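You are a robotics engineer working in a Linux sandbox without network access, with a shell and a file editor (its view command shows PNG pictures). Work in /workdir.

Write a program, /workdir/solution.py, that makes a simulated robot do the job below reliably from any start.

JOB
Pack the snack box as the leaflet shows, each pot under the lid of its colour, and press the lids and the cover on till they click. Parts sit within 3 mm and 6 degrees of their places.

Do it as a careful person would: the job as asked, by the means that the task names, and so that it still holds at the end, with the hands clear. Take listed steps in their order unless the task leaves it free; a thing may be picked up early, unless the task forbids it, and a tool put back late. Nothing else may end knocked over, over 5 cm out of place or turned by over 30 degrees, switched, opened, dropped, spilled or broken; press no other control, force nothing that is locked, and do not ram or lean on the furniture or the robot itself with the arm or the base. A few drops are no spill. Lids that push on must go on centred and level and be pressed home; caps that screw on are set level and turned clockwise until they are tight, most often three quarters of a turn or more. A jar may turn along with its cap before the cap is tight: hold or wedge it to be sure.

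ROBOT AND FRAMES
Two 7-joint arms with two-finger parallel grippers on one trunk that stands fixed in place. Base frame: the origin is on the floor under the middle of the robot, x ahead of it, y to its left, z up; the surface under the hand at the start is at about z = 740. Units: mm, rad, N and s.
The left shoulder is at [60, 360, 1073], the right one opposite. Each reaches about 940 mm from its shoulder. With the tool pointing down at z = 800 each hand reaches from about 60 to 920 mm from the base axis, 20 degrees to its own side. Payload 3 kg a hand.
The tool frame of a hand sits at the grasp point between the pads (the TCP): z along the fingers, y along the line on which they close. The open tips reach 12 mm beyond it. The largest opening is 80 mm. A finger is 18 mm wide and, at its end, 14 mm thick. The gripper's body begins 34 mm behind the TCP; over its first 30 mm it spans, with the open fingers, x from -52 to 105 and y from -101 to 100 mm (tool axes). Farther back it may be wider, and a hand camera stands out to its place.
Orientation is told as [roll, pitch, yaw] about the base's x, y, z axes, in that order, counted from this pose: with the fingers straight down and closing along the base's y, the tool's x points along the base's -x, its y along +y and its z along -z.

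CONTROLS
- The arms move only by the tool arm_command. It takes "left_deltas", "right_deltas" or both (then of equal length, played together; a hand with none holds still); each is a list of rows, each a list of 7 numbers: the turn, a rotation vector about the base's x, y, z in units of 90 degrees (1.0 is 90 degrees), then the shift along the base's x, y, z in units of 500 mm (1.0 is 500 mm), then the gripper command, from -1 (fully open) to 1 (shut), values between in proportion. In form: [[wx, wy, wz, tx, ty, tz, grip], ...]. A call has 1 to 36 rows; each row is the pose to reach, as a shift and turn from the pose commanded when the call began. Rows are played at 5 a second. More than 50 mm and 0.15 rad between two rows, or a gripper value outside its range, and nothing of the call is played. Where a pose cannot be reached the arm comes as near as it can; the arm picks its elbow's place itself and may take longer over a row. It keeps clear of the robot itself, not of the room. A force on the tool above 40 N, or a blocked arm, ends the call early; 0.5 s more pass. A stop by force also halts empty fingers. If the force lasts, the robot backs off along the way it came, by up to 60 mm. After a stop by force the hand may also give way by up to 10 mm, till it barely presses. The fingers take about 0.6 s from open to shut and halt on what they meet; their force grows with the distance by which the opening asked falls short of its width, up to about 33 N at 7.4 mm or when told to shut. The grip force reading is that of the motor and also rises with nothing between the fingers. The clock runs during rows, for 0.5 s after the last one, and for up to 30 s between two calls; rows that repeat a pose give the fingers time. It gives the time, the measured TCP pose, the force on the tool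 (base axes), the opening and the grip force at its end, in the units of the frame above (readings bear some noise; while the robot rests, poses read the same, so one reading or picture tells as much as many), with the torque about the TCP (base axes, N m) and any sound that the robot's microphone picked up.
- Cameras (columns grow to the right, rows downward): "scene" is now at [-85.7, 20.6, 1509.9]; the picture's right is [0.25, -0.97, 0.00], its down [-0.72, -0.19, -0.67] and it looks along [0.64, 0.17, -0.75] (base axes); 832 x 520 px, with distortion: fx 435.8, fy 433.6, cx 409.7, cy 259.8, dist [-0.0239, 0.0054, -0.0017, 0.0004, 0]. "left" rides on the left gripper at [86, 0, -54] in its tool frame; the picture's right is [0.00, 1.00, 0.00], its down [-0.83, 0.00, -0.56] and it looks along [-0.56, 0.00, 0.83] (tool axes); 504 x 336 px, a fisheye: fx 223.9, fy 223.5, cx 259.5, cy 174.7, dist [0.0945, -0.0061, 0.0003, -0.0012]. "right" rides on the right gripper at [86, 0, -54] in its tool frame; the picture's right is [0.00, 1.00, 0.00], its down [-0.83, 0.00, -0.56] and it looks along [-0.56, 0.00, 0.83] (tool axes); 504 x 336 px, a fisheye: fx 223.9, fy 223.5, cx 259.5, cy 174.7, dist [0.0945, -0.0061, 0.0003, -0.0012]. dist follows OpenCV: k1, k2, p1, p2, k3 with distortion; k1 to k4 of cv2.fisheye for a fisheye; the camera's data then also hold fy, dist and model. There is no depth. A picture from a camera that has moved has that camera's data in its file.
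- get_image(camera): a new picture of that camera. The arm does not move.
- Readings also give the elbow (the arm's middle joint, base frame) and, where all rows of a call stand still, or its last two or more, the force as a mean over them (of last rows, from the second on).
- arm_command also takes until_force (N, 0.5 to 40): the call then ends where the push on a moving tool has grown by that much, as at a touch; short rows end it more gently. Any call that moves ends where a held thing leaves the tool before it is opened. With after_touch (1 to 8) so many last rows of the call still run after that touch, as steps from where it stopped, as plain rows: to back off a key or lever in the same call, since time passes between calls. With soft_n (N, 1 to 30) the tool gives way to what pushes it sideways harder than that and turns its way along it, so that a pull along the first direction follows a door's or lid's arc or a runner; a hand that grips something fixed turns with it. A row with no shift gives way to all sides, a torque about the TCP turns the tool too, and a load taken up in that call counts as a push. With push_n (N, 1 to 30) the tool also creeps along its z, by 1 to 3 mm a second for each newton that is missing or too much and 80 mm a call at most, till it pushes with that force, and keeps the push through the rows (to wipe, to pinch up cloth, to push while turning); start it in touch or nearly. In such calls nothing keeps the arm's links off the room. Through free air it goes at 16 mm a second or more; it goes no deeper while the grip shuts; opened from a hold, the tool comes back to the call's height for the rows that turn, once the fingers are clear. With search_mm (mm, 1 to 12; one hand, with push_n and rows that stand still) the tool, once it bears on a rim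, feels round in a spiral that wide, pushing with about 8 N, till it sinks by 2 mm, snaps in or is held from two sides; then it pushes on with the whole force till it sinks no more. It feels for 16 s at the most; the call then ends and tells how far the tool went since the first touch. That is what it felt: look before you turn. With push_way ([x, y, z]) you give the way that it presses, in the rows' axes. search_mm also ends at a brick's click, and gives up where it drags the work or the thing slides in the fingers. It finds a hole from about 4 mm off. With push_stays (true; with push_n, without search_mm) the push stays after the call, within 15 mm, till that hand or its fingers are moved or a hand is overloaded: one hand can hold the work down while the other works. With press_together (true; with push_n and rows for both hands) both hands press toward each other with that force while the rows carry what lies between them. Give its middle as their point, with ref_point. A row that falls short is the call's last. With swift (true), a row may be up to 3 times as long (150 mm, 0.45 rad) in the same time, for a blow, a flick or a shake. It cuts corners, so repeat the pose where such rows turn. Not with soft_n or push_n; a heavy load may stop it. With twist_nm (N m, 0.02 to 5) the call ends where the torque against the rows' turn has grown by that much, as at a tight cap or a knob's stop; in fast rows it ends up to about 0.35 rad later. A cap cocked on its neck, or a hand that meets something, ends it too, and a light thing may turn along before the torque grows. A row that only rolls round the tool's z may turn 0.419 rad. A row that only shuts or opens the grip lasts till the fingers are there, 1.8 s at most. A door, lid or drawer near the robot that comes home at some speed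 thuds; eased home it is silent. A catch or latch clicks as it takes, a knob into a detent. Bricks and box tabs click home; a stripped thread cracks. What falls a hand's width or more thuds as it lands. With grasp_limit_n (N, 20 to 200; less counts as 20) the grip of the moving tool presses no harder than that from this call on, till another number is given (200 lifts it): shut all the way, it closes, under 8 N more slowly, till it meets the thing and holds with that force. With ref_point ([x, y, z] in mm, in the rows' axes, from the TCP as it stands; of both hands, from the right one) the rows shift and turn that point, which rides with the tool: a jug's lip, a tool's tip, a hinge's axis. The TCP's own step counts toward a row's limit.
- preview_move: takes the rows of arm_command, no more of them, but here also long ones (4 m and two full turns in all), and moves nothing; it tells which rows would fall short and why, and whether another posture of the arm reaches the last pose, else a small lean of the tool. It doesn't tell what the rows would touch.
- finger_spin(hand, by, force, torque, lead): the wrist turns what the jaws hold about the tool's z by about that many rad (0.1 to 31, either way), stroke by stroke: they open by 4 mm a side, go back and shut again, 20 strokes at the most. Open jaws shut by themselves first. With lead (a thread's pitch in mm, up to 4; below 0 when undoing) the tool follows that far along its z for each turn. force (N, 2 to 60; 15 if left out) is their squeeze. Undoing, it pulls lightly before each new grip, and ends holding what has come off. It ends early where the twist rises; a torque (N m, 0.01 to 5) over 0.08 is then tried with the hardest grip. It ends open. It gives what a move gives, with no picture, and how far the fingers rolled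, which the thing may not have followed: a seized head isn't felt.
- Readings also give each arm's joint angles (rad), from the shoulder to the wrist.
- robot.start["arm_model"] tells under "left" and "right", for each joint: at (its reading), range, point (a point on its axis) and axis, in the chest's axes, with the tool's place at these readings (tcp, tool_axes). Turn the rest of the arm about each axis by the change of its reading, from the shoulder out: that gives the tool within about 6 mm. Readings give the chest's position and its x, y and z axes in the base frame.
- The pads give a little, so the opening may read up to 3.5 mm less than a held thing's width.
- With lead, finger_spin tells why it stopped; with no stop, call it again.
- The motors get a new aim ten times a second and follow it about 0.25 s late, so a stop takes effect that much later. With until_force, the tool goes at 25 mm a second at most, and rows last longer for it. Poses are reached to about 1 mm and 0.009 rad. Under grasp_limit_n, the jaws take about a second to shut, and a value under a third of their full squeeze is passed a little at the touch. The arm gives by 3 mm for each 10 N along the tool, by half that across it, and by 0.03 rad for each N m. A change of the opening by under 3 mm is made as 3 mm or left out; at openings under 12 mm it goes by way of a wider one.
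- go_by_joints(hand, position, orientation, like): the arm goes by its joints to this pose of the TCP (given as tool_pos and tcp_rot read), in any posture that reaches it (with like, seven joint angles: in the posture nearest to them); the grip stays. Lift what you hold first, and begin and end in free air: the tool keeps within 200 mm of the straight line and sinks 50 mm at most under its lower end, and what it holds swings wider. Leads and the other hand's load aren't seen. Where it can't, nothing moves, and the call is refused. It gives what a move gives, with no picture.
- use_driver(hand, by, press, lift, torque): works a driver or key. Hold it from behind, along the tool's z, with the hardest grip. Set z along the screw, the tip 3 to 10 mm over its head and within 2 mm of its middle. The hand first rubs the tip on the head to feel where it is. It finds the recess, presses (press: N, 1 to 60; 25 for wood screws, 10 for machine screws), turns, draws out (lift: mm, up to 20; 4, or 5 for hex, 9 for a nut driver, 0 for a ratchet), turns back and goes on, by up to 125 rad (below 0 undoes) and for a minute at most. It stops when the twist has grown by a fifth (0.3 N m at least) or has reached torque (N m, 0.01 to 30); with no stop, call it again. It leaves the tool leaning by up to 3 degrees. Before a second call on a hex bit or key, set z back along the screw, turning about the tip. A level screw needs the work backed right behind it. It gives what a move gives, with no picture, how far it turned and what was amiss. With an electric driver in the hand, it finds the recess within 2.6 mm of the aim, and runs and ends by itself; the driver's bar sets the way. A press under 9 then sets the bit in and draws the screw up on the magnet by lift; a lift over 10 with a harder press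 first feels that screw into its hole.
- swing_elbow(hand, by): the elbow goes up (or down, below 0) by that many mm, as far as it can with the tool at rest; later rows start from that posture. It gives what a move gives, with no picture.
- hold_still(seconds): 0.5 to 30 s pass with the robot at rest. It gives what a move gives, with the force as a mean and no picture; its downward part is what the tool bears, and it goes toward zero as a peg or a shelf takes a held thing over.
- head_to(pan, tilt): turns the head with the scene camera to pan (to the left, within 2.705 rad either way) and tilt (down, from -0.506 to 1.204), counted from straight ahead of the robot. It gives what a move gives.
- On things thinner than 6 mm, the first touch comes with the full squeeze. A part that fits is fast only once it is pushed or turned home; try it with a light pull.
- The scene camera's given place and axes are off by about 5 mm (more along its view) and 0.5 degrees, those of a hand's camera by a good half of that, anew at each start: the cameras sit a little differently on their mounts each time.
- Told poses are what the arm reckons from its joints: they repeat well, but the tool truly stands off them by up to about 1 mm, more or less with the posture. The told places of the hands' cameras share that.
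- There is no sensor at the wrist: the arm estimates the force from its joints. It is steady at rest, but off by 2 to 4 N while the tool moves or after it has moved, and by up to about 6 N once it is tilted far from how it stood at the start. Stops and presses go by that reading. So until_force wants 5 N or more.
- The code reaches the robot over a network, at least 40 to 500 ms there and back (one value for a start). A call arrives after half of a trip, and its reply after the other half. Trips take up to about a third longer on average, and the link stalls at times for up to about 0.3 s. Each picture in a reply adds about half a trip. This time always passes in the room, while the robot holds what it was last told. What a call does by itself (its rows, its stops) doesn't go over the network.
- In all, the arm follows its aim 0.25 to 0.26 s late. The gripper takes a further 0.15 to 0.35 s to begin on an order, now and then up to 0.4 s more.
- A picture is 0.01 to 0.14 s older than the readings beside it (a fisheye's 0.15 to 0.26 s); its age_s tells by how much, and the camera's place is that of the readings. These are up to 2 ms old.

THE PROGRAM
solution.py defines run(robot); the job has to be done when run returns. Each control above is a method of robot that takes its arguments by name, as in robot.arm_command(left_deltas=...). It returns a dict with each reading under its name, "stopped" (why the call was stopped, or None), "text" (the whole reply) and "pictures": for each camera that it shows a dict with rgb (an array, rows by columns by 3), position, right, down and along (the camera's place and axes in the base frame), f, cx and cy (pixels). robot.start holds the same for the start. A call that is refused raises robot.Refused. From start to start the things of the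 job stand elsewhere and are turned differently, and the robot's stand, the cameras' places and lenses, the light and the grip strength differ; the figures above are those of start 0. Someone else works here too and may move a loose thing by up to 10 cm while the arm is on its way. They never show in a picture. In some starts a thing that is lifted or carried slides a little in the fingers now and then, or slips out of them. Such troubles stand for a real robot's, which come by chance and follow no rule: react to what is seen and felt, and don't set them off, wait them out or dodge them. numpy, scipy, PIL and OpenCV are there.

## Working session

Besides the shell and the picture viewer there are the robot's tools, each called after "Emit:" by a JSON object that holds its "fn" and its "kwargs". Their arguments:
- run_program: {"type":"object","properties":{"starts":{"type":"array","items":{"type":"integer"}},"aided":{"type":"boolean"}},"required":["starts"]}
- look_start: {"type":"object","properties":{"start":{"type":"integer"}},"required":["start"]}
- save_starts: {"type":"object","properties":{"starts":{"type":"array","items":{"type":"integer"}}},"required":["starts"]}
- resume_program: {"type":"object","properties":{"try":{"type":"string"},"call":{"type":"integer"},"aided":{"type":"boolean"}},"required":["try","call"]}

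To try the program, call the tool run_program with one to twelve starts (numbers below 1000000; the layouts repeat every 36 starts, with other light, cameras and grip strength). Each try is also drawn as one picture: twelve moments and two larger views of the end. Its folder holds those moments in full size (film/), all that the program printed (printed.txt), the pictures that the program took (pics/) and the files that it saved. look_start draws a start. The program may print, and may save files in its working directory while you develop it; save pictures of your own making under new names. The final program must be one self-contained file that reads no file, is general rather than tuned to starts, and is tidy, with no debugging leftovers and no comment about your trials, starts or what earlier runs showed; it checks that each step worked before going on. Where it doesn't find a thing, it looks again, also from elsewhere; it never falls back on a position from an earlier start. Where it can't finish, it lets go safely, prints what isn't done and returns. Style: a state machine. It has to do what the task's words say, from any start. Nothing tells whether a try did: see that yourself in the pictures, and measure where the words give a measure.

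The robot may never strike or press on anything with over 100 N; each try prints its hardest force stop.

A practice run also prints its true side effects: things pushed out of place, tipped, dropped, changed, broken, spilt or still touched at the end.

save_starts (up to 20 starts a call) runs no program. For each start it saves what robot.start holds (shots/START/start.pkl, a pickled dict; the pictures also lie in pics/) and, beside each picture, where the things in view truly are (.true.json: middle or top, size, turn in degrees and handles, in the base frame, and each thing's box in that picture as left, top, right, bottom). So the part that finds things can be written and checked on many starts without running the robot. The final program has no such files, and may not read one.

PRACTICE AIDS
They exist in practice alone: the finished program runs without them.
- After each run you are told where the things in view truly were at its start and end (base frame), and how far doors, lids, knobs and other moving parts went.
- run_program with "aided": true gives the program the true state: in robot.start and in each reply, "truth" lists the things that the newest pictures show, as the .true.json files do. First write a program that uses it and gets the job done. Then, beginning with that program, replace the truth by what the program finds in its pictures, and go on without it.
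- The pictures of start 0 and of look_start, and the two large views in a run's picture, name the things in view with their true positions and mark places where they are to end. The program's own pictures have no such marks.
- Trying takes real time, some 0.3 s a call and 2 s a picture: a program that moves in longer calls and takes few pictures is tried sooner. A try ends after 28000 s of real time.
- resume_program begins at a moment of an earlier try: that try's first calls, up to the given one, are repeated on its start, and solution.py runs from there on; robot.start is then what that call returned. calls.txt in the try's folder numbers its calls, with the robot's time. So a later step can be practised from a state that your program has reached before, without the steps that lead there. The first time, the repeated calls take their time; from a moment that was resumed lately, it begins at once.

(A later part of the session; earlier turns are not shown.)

View /workdir/v/a.png

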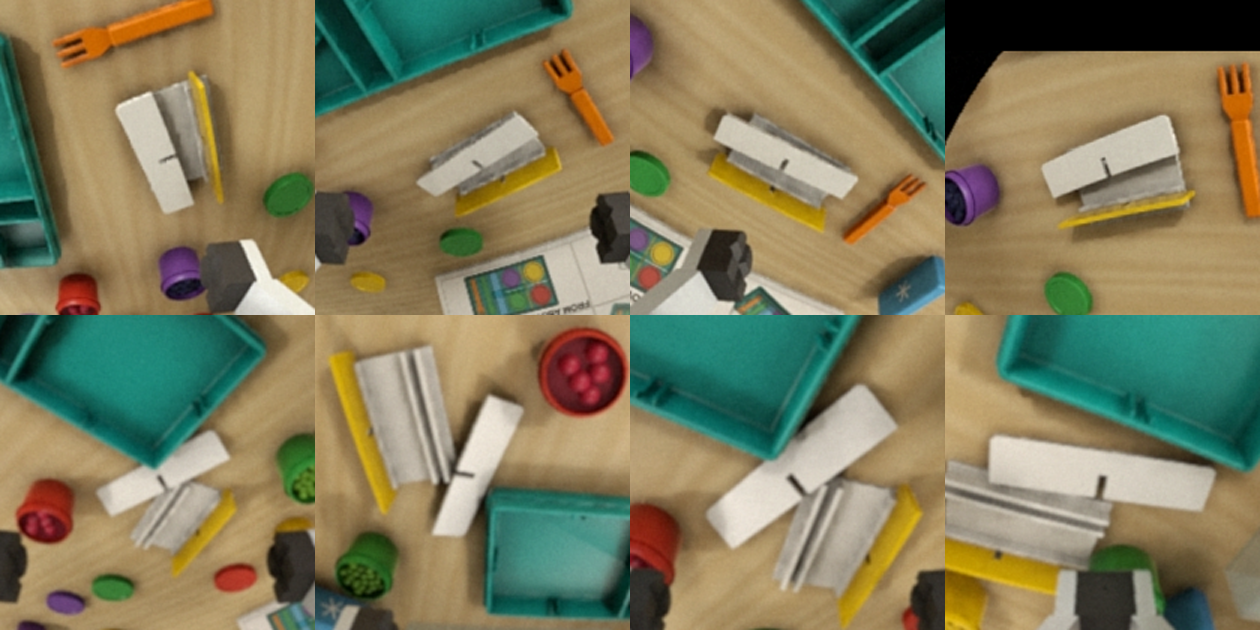

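```bash
cd /workdir; sed -n '/^class View/,$p' src/c_view.py
```

```text
class View:
    """A picture with its camera. `doubt` is how far off the camera may be (mm, rad);
    `screens` are the posed solids of the robot that hide a part of it."""

    def __init__(self, picture, mount, doubt, gains=None, screens=()):
        self.rgb = picture["rgb"].astype(np.float32)
        self.at = camera_pose(picture) @ mount
        self.tool = None
        self.focal = np.array([picture["f"], picture["fy"]])
        self.centre = np.array([picture["cx"], picture["cy"]])
        self.lens = picture["dist"]
        self.fisheye = picture["model"] == "fisheye"
        self.doubt = np.repeat(doubt, 3)
        self.screens = list(screens)
        self.masks, self.claimed = {}, None
        self.gains = self.balance() if gains is None else gains
        self.rgb *= self.gains

    def balance(self):
        """Gains that give the table top its standard tint."""
        pixels, inside = self.project(grid((380, 800), (-400, 500), 8, TABLE))
        logs = np.log(sample(cv2.blur(self.rgb, (3, 3)), pixels[inside]) + 3)
        tints = logs[:, [0, 2]] - logs[:, [1]]
        crowd = (norm(tints[::20, None] - tints[::4]) < 0.06).sum(1) * (norm(tints[::20] - WOOD) < 0.3)
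        tint = tints[::20][(crowd * np.exp(-3 * tints[::20, 1])).argmax()]
        red, blue = np.exp(WOOD - np.median(tints[norm(tints - tint) < 0.09], axis=0))
        return np.array([red, 1, blue], np.float32)

    def project(self, points, at=None):
        """Pixels of the points, and whether each lies in the picture."""
        x, y, z = np.moveaxis(apply(inverse(self.at if at is None else at), points), -1, 0)
        k = self.lens
        radius = np.hypot(x, y) + 1e-9
        angle = np.arctan2(radius, z)
        if self.fisheye:
            gain = angle * np.polyval([k[3], k[2], k[1], k[0], 1], np.minimum(angle, 1.3) ** 2) / radius
            u, v = gain * x, gain * y
        else:
            a, b = x / np.maximum(z, radius / 3), y / np.maximum(z, radius / 3)
            square = a * a + b * b
            gain = np.polyval([k[4], k[1], k[0], 1], square)
            u = a * gain + 2 * k[2] * a * b + k[3] * (square + 2 * a * a)
            v = b * gain + 2 * k[3] * a * b + k[2] * (square + 2 * b * b)
        pixels = np.stack([u, v], -1) * self.focal + self.centre
        height, width = self.rgb.shape[:2]
        inside = (pixels > 2).all(-1) & (pixels < [width - 3, height - 3]).all(-1) & (angle < 1.0)
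        return pixels, inside

    def mask(self, colour):
        if colour not in self.masks:
            self.masks[colour] = likeness(cv2.GaussianBlur(self.rgb, (0, 0), 0.6), colour).astype(np.float32)
        return self.masks[colour]

    def without(self, things):
        """A copy of this view that tells nothing where those things are."""
        view = copy.copy(self)
        view.claimed = np.zeros(self.rgb.shape[:2], np.uint8)
        for thing in things:
            pixels, inside = self.project(apply(thing.at, thing.shape.skin))
            if inside.any():
                cv2.fillConvexPoly(view.claimed, cv2.convexHull(pixels[inside].round().astype(np.int32)), 1)
        view.claimed = cv2.dilate(view.claimed, np.ones((7, 7), np.uint8))
        return view

    def shows(self, points, colour):
        """The likeness to that colour at each point, and whether the picture tells of that point."""
        pixels, inside = self.project(points)
        if self.claimed is not None:
            inside &= sample(self.claimed, pixels) == 0
        return sample(self.mask(colour), pixels) * inside, inside

    def hidden(self, points, others, depth=0.985):
        """Whether one of the (solid, pose) pairs is on the ray to each point, within that share of its length."""
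        result = np.zeros(len(points), bool)
        for solid, at in others:
            back = inverse(at)
            result |= solid.entry(apply(back, self.at[:3, 3]), apply(back, points)) < depth
        return result

    def in_line(self, others, point, radius):
        """Those of the (solid, pose) pairs that lie near the ray to a point."""
        ray = unit(point - self.at[:3, 3])
        return [(solid, at) for solid, at in others
                if norm(np.cross(ray, apply(at, solid.middle) - point)) < solid.radius + radius]

    def outline(self, shape, at, others, peers, camera, spacing=4):
        """The outline of a shape where neither the robot nor the others hide it and no peers, which have
        its own colour, are behind it: points, outward normals and mm per pixel."""
        eye = apply(inverse(at), camera[:3, 3])
        pixel = 1 / self.focal[0]
        step = np.clip(shape.radius / norm(eye - shape.middle) / 25, 1.5 * pixel, spacing * pixel)
        points, normals = [], []
        for solid in shape.solids:
            rim, out = solid.outline(eye, step)
            beyond = rim + out * norm(rim - eye)[:, None] * pixel * 1.5
            bare = np.ones(len(rim), bool)
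            for other in shape.solids:
                if other is not solid:
                    bare &= np.isinf(other.entry(eye, beyond))
            points.append(rim[bare])
            normals.append(out[bare])
        points, normals = apply(at, np.vstack(points)), np.vstack(normals) @ at[:3, :3].T
        scale = norm(points - camera[:3, 3]) * pixel
        seen = self.project(points, camera)[1]
        for shift in (-2, 2):
            seen[seen] &= ~self.hidden((points + normals * scale[:, None] * shift)[seen], self.screens + others)
        seen[seen] &= ~self.hidden((points + normals * scale[:, None] * 3)[seen], peers, np.inf)
        return points[seen], normals[seen], scale[seen]

    def edges(self, points, normals, scale, colour, reach, camera, vivid=False):
        """Looks along each normal, `reach` pixels either way, for the end of that colour; with `vivid`, its dim
        reflection on things beside it doesn't count. Gives how many pixels out it lies, and whether there is one."""
        steps = np.arange(-reach - 4, reach + 4.1, 0.5)
        pixels, inside = self.project(points[:, None] + (normals * scale[:, None])[:, None] * steps[:, None], camera)
        like = sample(self.mask(colour), pixels)
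        if vivid:
            chroma = like * np.ptp(sample(self.rgb, pixels), axis=-1)
            like = np.clip(2.2 * chroma / (np.percentile(chroma, 85, axis=1, keepdims=True) + 3) - 0.7, 0, 1)
        inner = np.maximum(like[:, 1:-15], (like[:, 3:-13] + like[:, 5:-11]) / 2)
        outer = (like[:, 11:-5] + like[:, 14:-2]) / 2
        fall = (inner - outer) * inside[:, 14:-2] * inside[:, 2:-14]
        sharp = like[:, 6:-10] - like[:, 10:-6]
        best = (np.minimum(fall, 0.7) + 0.4 * sharp - 0.25 * np.abs(steps[8:-8]) / reach).argmax(1)
        rows = np.arange(len(points))
        window = best[:, None] + np.arange(1, 16)
        colours = sample(self.rgb, pixels[rows[:, None], window])
        way = unit(colours[:, :5].mean(1) - colours[:, -5:].mean(1))
        slope = dot(colours[:, :-2] - colours[:, 2:], way[:, None]) * np.hanning(19)[3:-3] ** 0.5
        weight = np.maximum(slope - 0.5 * slope.max(1, keepdims=True), 0) + 1e-9
        offset = (weight * steps[window[:, 1:-1]]).sum(1) / weight.sum(1)
        return offset, fall[rows, best] > 0.4
```

```bash
cd /workdir; wc -l src/*.py; cat src/g_find.py
```

```text
  170 src/a_geom.py
  176 src/b_parts.py
  174 src/c_view.py
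  154 src/d_fit.py
  225 src/e_arm.py
  323 src/f_plan.py
  171 src/g_find.py
  528 src/h_job.py
 1921 total


SHADE = Solid(block(span(113), span(60), (0, 36)))     # down in the box a pot's wall shows no colour


class Finder:
    """Keeps the poses in the world up to date from pictures."""

    def __init__(self, world):
        self.world = world

    def peers(self, thing):
        return [other for other in self.world.known(thing) if other.shape.colour == thing.shape.colour]

    def fit(self, thing, guess, views, doubt=FLAT, reaches=WIDE, screens=(), **options):
        if thing.kind and thing.kind.round and abs(guess[2, 2]) > 0.9:
            doubt = (*doubt[:5], 1e-3)
            box = self.world.box
            if norm((guess - box.at @ thing.seat)[:3, 3]) < 15:
                screens, options["vivid"] = [*screens, (SHADE, box.at)], True
        peers = [(solid, peer.at) for peer in self.peers(thing) for solid in peer.shape.solids
                 if thing.kind is not COVER]
        return fit(thing.shape, guess, views, self.world.solids(thing) + list(screens), peers, doubt, reaches, **options)

    def refit(self, thing, views, doubt=FLAT, reaches=WIDE, screens=()):
        """Measures a thing anew, if it still is where it was."""
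        result = self.fit(thing, thing.at, views, doubt, reaches, screens, axes=turned(heading(thing.at[:3, 0]) * Z))
        if result.good:
            thing.at = result.at
        return result

    def anchor(self, views, screens=()):
        """Measures the box and pins the cameras to it, so that what else they show is measured from the box."""
        box = self.world.box
        views[0].doubt = np.full(6, 1e-5)
        result = self.fit(box, box.at, views, ANCHOR, WIDE, screens)
        if result.good:
            self.world.move_box(result.at)
            for view, camera in zip(views, result.cameras):
                view.at, view.doubt = camera, views[0].doubt
        return result.good

    def plainest(self, thing, guess, views, doubts, margin, **options):
        """Fits a thing within each of the doubts; a later one counts only if it fits clearly better."""
        best = self.fit(thing, guess, views, doubts[0], **options)
        for doubt in doubts[1:]:
            result = self.fit(thing, guess, views, doubt, (24,) + WIDE, **options)
            if result.support > best.support + margin:
                best = result
        return best

    def in_hand(self, part, held, view, doubts):
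        """The tool's pose in the part's frame after the part may have slid or turned, and how sure that is."""
        result = self.plainest(part, view.tool @ inverse(held), [view], doubts, 0.12, axes=view.tool[:3, :3], even=True)
        return inverse(result.at) @ view.tool if result.good else held, result.support

    def in_box(self, part, views):
        """Measures a part that has been set into the box. False if it isn't there, None if it is hidden."""
        guess = self.world.seat(part)
        doubts = SLOTTED if part.kind is DIVIDER else SEATED, PERCHED
        result = self.plainest(part, guess, views, doubts, 0.25, axes=guess[:3, :3])
        if result.count < 15:
            return None
        if result.support < (0.7 if part.kind is DIVIDER else 0.5):
            return False
        for rest in part.kind.rests[1:3] if part.kind in CUTLERY else ():
            on_side = guess @ pose(7 * Z) @ rest.turn @ pose(-6 * Z)
            if self.fit(part, on_side, views, PERCHED, axes=guess[:3, :3]).support > result.support + 0.18:
                return False
        rise = (result.at - guess)[2, 3]
        part.at = raised(result.at, -rise * (abs(rise) < 2.5))
        return True

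    def score(self, thing, result, views):
        marks = apply(result.at, thing.shape.marks)
        return result.support * agreement(marks, views, thing.shape.colour).mean() ** 0.5 * (result.count >= 20)

    def notch(self, part, at, views):
        """How clearly the views show a divider's slot where that pose has it: in the white one above, else below."""
        heights = np.arange(3, 13, 3) + 15 * (part.base is None)
        lines = apply(at, heights[:, None, None] * Z + np.arange(-9, 10, 1.5)[:, None] * X)
        total = 0
        for view in closest(views, part.middle):
            pixels, seen = view.project(lines)
            seen &= ~view.hidden(lines.reshape(-1, 3), view.screens + self.world.solids(part)).reshape(seen.shape)
            colours = np.log(sample(view.rgb, pixels[seen.all(1)]) + 20)
            total += np.minimum(*(norm(colours[:, 4:9] - colours[:, [end]]) for end in (0, -1))).max(1).sum()
        return total

    def locate(self, thing, views, near=None):
        """Searches the views for a thing, all over the table or near a place."""
        world, shape, kind = self.world, thing.shape, thing.kind
        rivals = self.peers(thing) + [other for other in world.known(thing) if other is world.leaflet
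                                      or other.kind is COVER and shape.colour == "white"]
        views = [view.without([] if kind is COVER and thing.tumbled else rivals) for view in views]
        spots = grid((280, 1080), (-600, 760), 9 if kind else 15)
        if near is not None:
            spots = spots[norm(spots - level(near)) < 220]
        turns = [pose()] if not thing.tumbled else [rest.turn for rest in kind.rests]
        turns = [spin @ turn for turn in turns for spin in spins(1 if kind and kind.round and abs(turn[2, 2]) > 0.9 else 36)]
        table = TABLE + 4 * (kind is DIVIDER and not thing.tumbled)
        best = 0.0, None
        levels = [([table], FLAT), (TABLE + np.array([4, 18, 32, 48]), FREE)]
        for floors, doubt in levels if thing.tumbled else levels[:1]:
            starts = [resting(shape, turn, floor) for turn in turns for floor in floors]
            found = guesses(shape, starts, spots, views, 10 if thing.tumbled else 5)
            if doubt is FREE:
                found += [at for at in (thing.at, world.seat(thing)) if at is not None]
            for guess in found + [at @ shape.over for at in found if kind is SPOON and thing.tumbled]:
                close = closest(views, apply(guess, shape.middle))
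                result = self.fit(thing, guess, close, doubt)
                sunk = thing.tumbled and doubt is FLAT and world.gap(apply(result.at, shape.skin), thing) < -1.5
                score = self.score(thing, result, close) - 0.1 * (doubt is FREE) - 0.13 * sunk
                if score > best[0] and apply(result.at, shape.corners)[:, 2].min() > TABLE - 3:
                    best = score, result.at
            if best[0] > 0.65:
                break
        thing.at = best[1] if best[0] > 0.45 else None
        if kind is DIVIDER and thing.tumbled and thing.at is not None:
            if self.notch(thing, thing.at @ shape.over, views) > 1.5 * self.notch(thing, thing.at, views) + 1.5:
                thing.at = thing.at @ shape.over
        thing.unsure = kind is LID and thing.tumbled and thing.at is not None
        if thing.unsure and thing.at[2, 2] < 0:
            thing.at = thing.at @ shape.over
        return thing.at is not None

    def locate_box(self, views):
        """Finds the box; if it was known, it is taken to be the same way round."""
        box, before = self.world.box, self.world.box.at
        found = self.locate(box, views)
        if before is not None:
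            at, box.at = box.at, before
            if found:
                self.world.move_box(max((at @ spin for spin in spins(2)), key=lambda way: way[:3, 0] @ before[:3, 0]))
        return found

    def locate_white(self, views):
        """White tells little on a bright table, but that divider stands beside the yellow one in the drainer."""
        world, (white, yellow) = self.world, self.world.parts[:2]
        best = 0.35, None, world.drainer.at
        for side in (1, -1) if yellow.at is not None else ():
            world.drainer.at = yellow.at @ pose((0, 21.75 * side, -4))
            guess = yellow.at @ pose(43.5 * side * Y)
            close = closest(views, apply(guess, white.shape.middle))
            result = self.fit(white, guess, close, (2, 2, 0.3, 0.002, 0.002, 0.02), NARROW)
            if self.score(white, result, close) > best[0]:
                best = self.score(white, result, close), result.at, world.drainer.at
        _, white.at, world.drainer.at = best
        white.tumbled &= white.at is None

    def search(self, part, views, near):
        """Finds a lost part, upright or any other way up."""
        white, yellow = self.world.parts[:2]
        if part is white and not yellow.tumbled and not yellow.packed:
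            before = yellow.at
            if self.locate(yellow, views, near):
                self.locate_white(views)
            else:
                yellow.at = before
        if part.at is None and not self.locate(part, views, near) and not part.tumbled:
            part.tumbled = True
            part.tumbled = self.locate(part, views, near)

    def locate_all(self, views):
        """Large things first, so that they hide their own colour from the search for small ones."""
        for kind in (POT, COVER, ICE, LID, SPOON, FORK, DIVIDER):
            for part in self.world.parts[1:]:
                if part.kind is kind and part.at is None:
                    self.locate(part, views)
        if self.world.parts[0].at is None:
            self.locate_white(views)
```

```bash
cd /workdir; cat src/h_job.py
```

```text
# ---------------------------------------------------------------- the job

State = Enum("State", "SURVEY NEXT FIND PLAN APPROACH GRASP DRAG FEEL STAGE HANDOVER NUDGE "
                      "CARRY INSERT PRESS CHECK INSPECT RECOVER FINISH")
POSTS = {"left": [(430, 480), (720, 480), (720, 170), (430, 170)],
         "right": [(430, -340), (720, -340), (720, -60), (430, -60)]}
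RETRIES = [(0, 0), (0, 1.3), (0, -1.3), (1.5, 1.3), (-1.5, -1.3)]
RUB = [(2.5, 0), (-2.5, 0), (0, 0), (0, 2), (0, -2), (0, 0)]
MOST_TRIES = 16


class Blocked(Exception):
    """The arm met something where the way seemed free."""


class Stuck(Exception):
    """The job can't be finished."""


class Job:
    """The state machine: each state is the method of its name and returns the next state."""

    def __init__(self, robot):
        self.robot = robot
        readings = dict(robot.start)
        self.arms = [Arm(robot, side, readings) for side in POSTS]
        self.world = World(self.arms)
        self.finder = Finder(self.world)
        self.arm = self.arms[0]     # the arm at work; the other one is parked
        self.part = self.world.parts[0]
        self.pick = None
        self.held = None            # the tool's pose in the frame of the part that it holds
        self.inspector = None       # the arm that has looked over the full box
        self.shaken = False         # something went wrong that may have shifted what is packed
        self.mishaps = []           # the states that were broken off

    def run(self):
        state = State.SURVEY
        while state is not State.FINISH:
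            try:
                state = getattr(self, state.name.lower())()
            except (Dropped, Blocked, self.robot.Refused):
                self.mishaps.append(state)
                state = State.RECOVER if len(self.mishaps) < 2 * MOST_TRIES else State.FINISH
            except Stuck as reason:
                print("Giving up:", reason)
                state = State.FINISH
        self.finish()

    # ---- moving and looking

    def cross(self, goal):
        """Goes over all things to the goal. False if the arm falls short of it."""
        arm = self.arm
        points = hand_skin(max(arm.width, arm.opening))
        if arm.load:
            points = np.vstack([points, apply(inverse(self.held), self.part.shape.skin)])
        if not arm.move(*self.world.route(arm, arm.at, goal, points), step=22 if arm.load else 40) and not arm.short:
            raise Blocked
        return not arm.short

    def travel(self, goal, needed=True):
        """Goes to the goal, by way of home if the arm has to be unwound."""
        arm = self.arm
        for _ in range(2):
            if arm.wound and (self.cross(arm.home) or arm.at[2, 3] > 900):
                arm.unwind()
            if self.cross(goal):
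                return
        if needed:
            raise Blocked

    def use(self, arm):
        if arm is not self.arm:
            self.travel(self.arm.park)
            self.arm = arm

    def use_nearest(self, place):
        self.use(min(self.arms, key=lambda arm: norm(arm.shoulder - place) - 100 * (arm is self.arm)))

    def lower(self, goal, beyond=0, step=2.5, feel=7):
        """Goes down to the goal and beyond, or till it touches. Gives how far above the goal it is then."""
        self.arm.move(raised(goal, -beyond), step=step, feel=feel)
        return (self.arm.at - goal)[2, 3]

    def ease_in(self, goal, seat):
        """Lowers the part into its seat; where it catches, rubs it lightly to and fro, so that it drops in."""
        arm = self.arm
        for rubs_left in (4, 3, 2, 1, 0):
            height = self.lower(goal, 7, step=1.6)
            goal = pose(level((arm.aim - goal)[:3, 3])) @ goal
            if height < 10 and self.part.kind is DIVIDER:
                return self.lower(goal, 14, feel=16) < 6
            if height < 10 or self.part.kind.entry < 10:
                return True
            if rubs_left:
                arm.move(*[pose(seat[:3, :3] @ (*way, -0.7)) @ arm.aim for way in RUB], step=0.7)
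        return False

    def centre(self, seat):
        """Draws a pot to the middle of its cell by the lid that has been set on it."""
        middle = self.world.box.at @ self.part.seat
        self.arm.shift(level((middle - seat)[:3, 3]) + 1.5 * Z, step=1)
        return middle

    def set_down(self, at):
        """Takes the part to that pose on the table. False if it touches too early."""
        self.travel(raised(at @ self.held, 25))
        return self.lower(at @ self.held, 8) < 6

    def let_go(self, opening):
        self.arm.open(opening)
        self.arm.shift(40 * Z)

    def look_round(self, target, distance, yaws):
        """Pictures of the target from several sides, as far as the arm gets there."""
        arm, views = self.arm, []
        outward = heading(target - arm.shoulder)
        for yaw in sorted(yaws, reverse=bool(arm.twist(arm.at) > 0)):
            for back, up in itertools.product((0, 40, 80, 130, 200, 300), (0, 50)):
                at = pose(up * Z - back * bearing(outward)) @ arm.facing(target, distance, outward + yaw)
                if arm.slack(at) > 10 and self.world.gap(apply(at, hand_skin(80))) > 20:
                    self.travel(at, needed=False)
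                    views.append(arm.look())
                    break
        return views

    def sweep(self, yaw=0.0):
        """Pictures of this arm's side of the table."""
        views = []
        for x, y in POSTS[self.arm.side]:
            self.travel(pose((x, y, 950), yaw * Z) @ DOWN, needed=False)
            views.append(self.arm.look())
        return views

    def head_views(self):
        views = []
        for pan in (-0.3, 0.5, 0.1):
            self.robot.head_to(pan=pan, tilt=0.8)
            views.append(View(self.robot.get_image(camera="scene")["pictures"]["scene"], np.eye(4), (5, 0.009)))
        return views

    def calibrate(self):
        """Finds from pictures of the box how this arm's camera truly sits on its mount."""
        arm, box = self.arm, self.world.box
        views = (self.look_round(box.middle, 260, (-1.5, 0, 1.5))
                 + self.look_round(box.middle, 185, (-1.5, -0.5, 1.5)))
        for view in views:
            view.doubt = np.repeat((0.4, 0.002), 3)
        result = self.finder.fit(box, box.at, views, reaches=(24,) + WIDE + (2,), calibrate=True)
        if result.good:
            box.at = result.at
            arm.mount, arm.doubt = arm.mount @ result.mount, (0.4, 0.002)
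            for view, camera in zip(views, result.cameras):
                view.at = camera
        return views if result.good else []

    def glance(self, reaches):
        """Measures the part under the hand."""
        part, views = self.part, [self.arm.look()]
        if part.clicked and reaches is WIDE:
            self.finder.anchor(views)
        doubt = EDGE_ON if part.kind is DIVIDER and abs(part.at[2, 2]) > 0.9 else FLAT
        return self.finder.refit(part, views, doubt, reaches)

    def lose(self):
        """The part isn't quite where it was thought to be."""
        if self.part.clicked:
            return State.CHECK
        self.world.mislay(self.part)
        return State.FIND

    def find_box(self):
        box = self.world.box
        if not self.finder.locate_box(self.look_round(box.middle, 300, (-1.2, 0, 1.2)) + self.head_views()):
            raise Stuck("the box can't be found")

    def measure_box(self, views):
        if not self.finder.anchor(views):
            self.find_box()

    # ---- the states

    def survey(self):
        """Finds the leaflet and the box, calibrates both hand cameras and looks over the whole table."""
        world = self.world
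        views = [View(picture, np.eye(4), (5, 0.009)) for picture in self.robot.start["pictures"].values()]
        for arm in self.arms:
            arm.move(arm.park, step=45)
        for more in (list, self.head_views, self.sweep):
            views += more()
            if world.leaflet.at is None:
                world.leaflet.at = find_leaflet(views)
            if self.finder.locate_box(views) and world.leaflet.at is not None:
                break
        if world.box.at is None:
            raise Stuck("the box can't be found")
        views = []
        for arm in self.arms[::-1]:
            self.use(arm)
            seen = self.calibrate()
            if not seen:
                self.find_box()
                seen = self.calibrate()
            views += seen + self.sweep()
        world.box.at = max((world.box.at @ spin for spin in spins(2)), key=lambda at: bay_contrast(at, views))
        if world.leaflet.at is not None:
            self.finder.refit(world.leaflet, views, (10, 10, 0.3, 0.002, 0.002, 0.05), NARROW)
        self.finder.locate_all(views)
        if any(part.at is None for part in world.parts):
            for arm in self.arms:
                self.use(arm)
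                views += self.sweep(-0.9 * arm.sign)
            self.finder.locate_all(views)
        return State.NEXT

    def next(self):
        """Takes up the first part on the leaflet that isn't packed."""
        self.part = next((part for part in self.world.parts if not part.packed), None)
        if self.part is None:
            return State.FINISH
        return State.FIND if self.part.at is None else State.PLAN

    def find(self):
        """Looks for the part round where it was, then all over the table, and for any way that it may lie."""
        part, views = self.part, []
        for yaw in (None, 0, -0.9):
            if yaw is not None:
                for arm in (self.arm, self.world.other(self.arm)):
                    self.use(arm)
                    views += self.sweep(yaw * arm.sign)
            elif part.hint is not None:
                views += self.look_round(part.hint, 270, (-1.3, 0, 1.3))
            self.finder.search(part, views, part.hint if yaw is None else None)
            if part.at is not None and part.tumbled:
                near = part.middle
                self.use_nearest(near)
                close = self.look_round(near, 190, (-1.4, 0, 1.4))
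                if part.kind is not COVER and self.world.boxed(part):
                    self.measure_box(close)
                self.finder.locate(part, close, near)
            if part.at is not None:
                return State.PLAN
        raise Stuck(f"the {part.name} can't be found")

    def plan(self):
        """Chooses the arm and the grasp. A part that is within its limits is left there if it is hard to get at."""
        world, part = self.world, self.part
        if self.shaken and world.uppermost() and not world.boxed(part):
            self.use_nearest(world.box.middle)
            return State.INSPECT
        part.tries += 1
        pick = world.pick(part) if part.tries <= MOST_TRIES else None
        misfit = world.misfit(part) if part.clicked == part.kind.clicks else np.inf
        if pick is None or misfit < 1 and (pick.aim is not Aim.PACK or part.checks > 5):
            if misfit > 2:
                raise Stuck(f"the {part.name} can't be put in its place")
            part.packed, part.leeway = True, misfit + 0.2
            return State.NEXT
        self.pick = pick
        self.use(pick.arm)
        if part.kind is COVER and pick.aim is Aim.PACK and self.inspector is not self.arm and not world.boxed(part):
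            return State.INSPECT
        return State.APPROACH

    def approach(self):
        """Goes over the part and makes sure that it is still there."""
        arm, part = self.arm, self.part
        arm.opening = self.pick.opening
        planned = part.at @ self.pick.grasp.tool
        self.travel(raised(planned, 60))
        if not self.glance(WIDE).good:
            return self.lose()
        if norm((part.at @ self.pick.grasp.tool - planned)[:3, 3]) > 5:
            return State.PLAN
        return {Aim.DRAG: State.DRAG, Aim.FEEL: State.FEEL}.get(self.pick.aim, State.GRASP)

    def grasp(self):
        """Brings the fingers round the part, looks once more, shuts them and checks the width."""
        arm, part, grasp = self.arm, self.part, self.pick.grasp
        goal = part.at @ grasp.tool
        arm.move(raised(goal, 50))
        landed = self.lower(goal, step=5) > 2 and self.lower(goal) > 2
        if landed or self.glance(NARROW).absent:
            part.bumps += [goal] * int(landed)
            arm.shift(60 * Z)
            return self.lose()
        goal = part.at @ grasp.tool
        arm.move(goal, step=10)
        self.held = grasp.held @ pose((inverse(goal) @ arm.at)[:3, 3] * (1, 0, 1))
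        arm.open(0)
        if not grasp.width - min(5, grasp.width / 2) < arm.width < grasp.width + 3:
            self.let_go(self.pick.opening)
            return self.lose()
        arm.load = arm.width
        if part.kind is not COVER:
            self.inspector = None
        if part.clicked:
            return State.NUDGE
        part.at, part.bumps = None, []
        arm.shift(20 * Z, step=6)
        return {Aim.PACK: State.CARRY, Aim.STAGE: State.STAGE, Aim.PASS: State.HANDOVER}[self.pick.aim]

    def drag(self):
        """Draws a part that no grasp gets at nearer, or into the open, under the fingertips."""
        arm, part = self.arm, self.part
        goal = part.at @ self.pick.grasp.tool
        way = self.world.drag_way(part, arm, goal)
        arm.move(raised(goal, 15))
        height = self.lower(goal, 14, step=2)
        if height > 2:      # it rests on something, which may come along
            way = 40 * unit(way)
        if height < 8:
            arm.move(raised(arm.at, -1.5), pose(way - 1.5 * Z) @ arm.at, step=5, feel=18)
            part.at = pose(level((arm.at - goal)[:3, 3])) @ part.at
        arm.shift(50 * Z)
        return self.lose()

    def feel(self):
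        """Touches the middle of a lid that has fallen: upside down, it is hollow."""
        arm, part = self.arm, self.part
        goal = part.at @ self.pick.grasp.tool
        arm.move(raised(goal, 15))
        hollow = self.lower(goal, 6, step=1.6) < -4.5
        arm.shift(50 * Z)
        if hollow == (part.at[2, 2] > 0):
            part.at = part.at @ part.shape.over
        part.tumbled, part.unsure = hollow, False
        return State.PLAN

    def stage(self):
        """Sets the part down upright where it is easy to pack; elsewhere if something unseen lies there."""
        arm, part = self.arm, self.part
        at = self.world.staging(part, arm, self.held)
        if at is None:
            return State.HANDOVER
        if not self.set_down(at):
            second = self.world.staging(part, arm, self.held, at[:3, 3])
            if second is not None:
                at = second
                arm.shift(30 * Z)
                self.set_down(at)
        self.let_go(arm.load + 18)
        part.at, part.tumbled = at, part.kind is DIVIDER or part.unsure
        return self.lose()

    def handover(self):
        """The other hand takes the part in mid-air, with a grasp that is good for packing."""
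        world, part, giver = self.world, self.part, self.arm
        taker = world.other(giver)
        part.tries += 1
        grasp = world.partner(part, taker, self.held, giver.load) if part.tries <= MOST_TRIES else None
        self.travel(giver.middle)
        for at in world.meetings(giver, self.held, grasp.held)[:20] if grasp else ():
            goal = at @ grasp.held
            if giver.reaches(at @ self.held) and giver.move(at @ self.held, step=25) and taker.reaches(backed(goal, 90), goal):
                break
        else:
            raise Stuck(f"the {part.name} can't be turned upright")
        taker.opening = grasp.openings[1]
        if not taker.move(backed(goal, 90), backed(goal, 40)):
            raise Blocked
        part.at = giver.at @ inverse(self.held)
        self.finder.refit(part, [taker.look()], (3, 3, 3, 0.05, 0.05, 0.05), screens=hand_solids(giver.at, giver.width))
        goal, part.at = part.at @ grasp.held, None
        taker.move(backed(goal, 30))
        taker.move(goal, step=4, feel=8)
        taker.open(0)
        if abs(taker.width - grasp.width) > min(5, grasp.width / 2):
            raise Blocked
        giver.open(giver.load + 14)
        taker.load, self.held, self.arm = taker.width, grasp.held, taker
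        giver.withdraw()
        taker.move(taker.middle, step=25)
        return State.CARRY if part.kind is DIVIDER else State.STAGE

    def nudge(self):
        """Shifts a closed pot to the middle of its cell."""
        arm, part = self.arm, self.part
        goal = self.world.seat(part) @ pose(turn=heading((inverse(self.world.seat(part)) @ part.at)[:3, 0]) * Z) @ self.held
        arm.shift(3 * Z)
        arm.move(raised(goal, 3), step=10)
        self.lower(goal, 5)
        self.let_go(part.kind.release)
        part.at = self.world.seat(part)
        return State.CHECK

    def carry(self):
        """Takes the part over its seat."""
        part = self.part
        twin = self.world.seating(part, self.arm, self.held)[1]
        if twin is None or part.kind is COVER and self.shaken:
            return State.STAGE
        self.held = twin @ self.held
        self.travel(raised(self.world.seat(part) @ self.held, part.kind.hover))
        return State.INSERT

    def insert(self):
        """Aims by a picture of the part over the box and lowers it; where it catches, lifts it and aims anew."""
        world, arm, part, kind = self.world, self.arm, self.part, self.part.kind
        arm.clicked = False
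        gripped, doubts = self.held, (HELD, SAGGED, SWUNG)
        for offset in RETRIES:
            view = arm.look()
            self.held, sure = self.finder.in_hand(part, gripped, view, doubts)
            if SAGGED in doubts:
                gripped, doubts = self.held, (HELD, TIPPED, SWUNG)
            if sure < (0.72 if kind is DIVIDER and part.tries < 3 else 0.25):
                break
            load = [(solid, view.tool @ inverse(self.held)) for solid in part.shape.bulk]
            if kind is not COVER and not self.finder.anchor([view], load):
                self.find_box()
                return State.CARRY
            if part.base:
                below = self.finder.refit(part.base, [view], BELOW if kind is LID else FIXED, NARROW, load)
                if below.absent and part.tries < 4:
                    break
            seat = world.seat(part)
            goal = seat @ pose((*offset, 0)) @ self.held
            arm.move(raised(goal, kind.entry + 8), step=10)
            if self.ease_in(goal, seat):
                if kind is LID:
                    seat = self.centre(seat)
                self.let_go(kind.release)
                part.at, part.tumbled = seat, False
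                return State.PRESS if kind.clicks else State.CHECK
            arm.shift((raised(goal, kind.hover) - arm.at)[2, 3] * Z)
        self.shaken = True
        return State.STAGE

    def press(self):
        """Presses on the middle with the shut fingertips, step by step till it clicks."""
        arm, part = self.arm, self.part
        if not arm.clicked:
            goal = pose(apply(part.at, part.shape.top) + 12 * Z - arm.at[:3, 3]) @ arm.at
            inward = unit(level(arm.shoulder - goal[:3, 3]))
            arm.open(0)
            arm.move(raised(goal, 10), step=10)
            self.lower(goal, 5, step=2)
            start, pushed = arm.force[2], np.zeros(3)
            for _ in range(12):
                depth = 2.5 if arm.force[2] - start < 30 else 6
                step = depth * (0.25 * inward - Z) + 0.5 * level((goal - arm.at)[:3, 3])
                if arm.clicked or not arm.shift(step):
                    break
                pushed += step
            arm.move(pose(-pushed) @ arm.at, pose(40 * Z - pushed) @ arm.at, step=6)
        part.clicked = arm.clicked
        return State.CHECK

    def check(self):
        """Measures the part in the box from two sides."""
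        world, arm, part = self.world, self.arm, self.part
        views = []
        for turn in (0, -1.3 * np.sign(arm.twist(arm.at))):
            place = level(arm.at[:3, 3]) + (apply(part.at, part.shape.top)[2] + 60) * Z
            self.travel(arm.nearer(arm.posed(place, -Z, arm.twist(arm.at) + turn)), needed=False)
            views.append(arm.look())
        if part.kind is not COVER:
            self.measure_box(views)
        part.checks += 1
        if not self.finder.in_box(part, views):
            part.clicked, self.shaken = False, True
            return self.lose()
        part.unsure = part.kind is LID and not part.clicked
        part.packed = part.clicked == part.kind.clicks and (part.kind is COVER or self.sits(part, 0.6))
        if part.kind is LID and part.clicked:
            part.base.at = raised(part.at, -37)
        return State.NEXT

    def sits(self, part, share):
        """Whether the part is within that share of its limits, which grows as it is set in again and again.
        An open pot may be farther off, since it is centred once it has its lid."""
        share = 1.3 if part.kind is POT else min(1, share + 0.07 * (part.checks - 1))
        return self.world.misfit(part) < max(share, part.leeway)

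    def inspect(self):
        """After trouble, and before the cover hides them: checks that the packed parts haven't shifted."""
        world = self.world
        views = self.look_round(world.box.middle + 20 * Z, 190, (-1.4, 0, 1.4))
        self.measure_box(views)
        for part in world.uppermost():
            there = self.finder.in_box(part, views)
            part.packed = there is None or there and self.sits(part, 0.8)
            if there is False and not part.clicked:
                world.mislay(part)
        self.inspector, self.shaken = self.arm, False
        return State.NEXT

    def recover(self):
        """After a drop or a bump: rises, and goes on with what is in the hand or looks for it."""
        arm, part, other = self.arm, self.part, self.world.other(self.arm)
        where, self.shaken = arm.at[:3, 3], True
        if norm((other.at - other.park)[:3, 3]) > 20:
            other.open(80)
            other.withdraw()
        arm.shift(50 * Z)
        if arm.load:
            return self.mishaps[-1] if self.mishaps[-1] in (State.STAGE, State.HANDOVER) else State.CARRY
        if self.pick is None:
            return State.SURVEY
        arm.open(80)
        if part.at is not None:
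            return self.lose()
        part.hint, part.tumbled = level(where) + (TABLE + 15) * Z, True
        return State.FIND

    def finish(self):
        """Sets down what is in the hand, takes the hands clear and tells what isn't done."""
        arm = self.arm
        try:
            if arm.load:
                at = self.world.staging(self.part, arm, self.held)
                if at is not None:
                    self.travel(raised(at @ self.held, 25))
                self.lower(raised(arm.at, TABLE - arm.at[2, 3]))
                self.let_go(arm.load + 12)
            self.travel(arm.park)
        except (Dropped, Blocked, self.robot.Refused):
            print("The hand couldn't be parked.")
        left = [part.name for part in self.world.parts if not part.packed or self.world.misfit(part) > 1]
        print("Not in place: " + ", ".join(left) if left else "The box is packed and closed.")


def run(robot):
    Job(robot).run()
```

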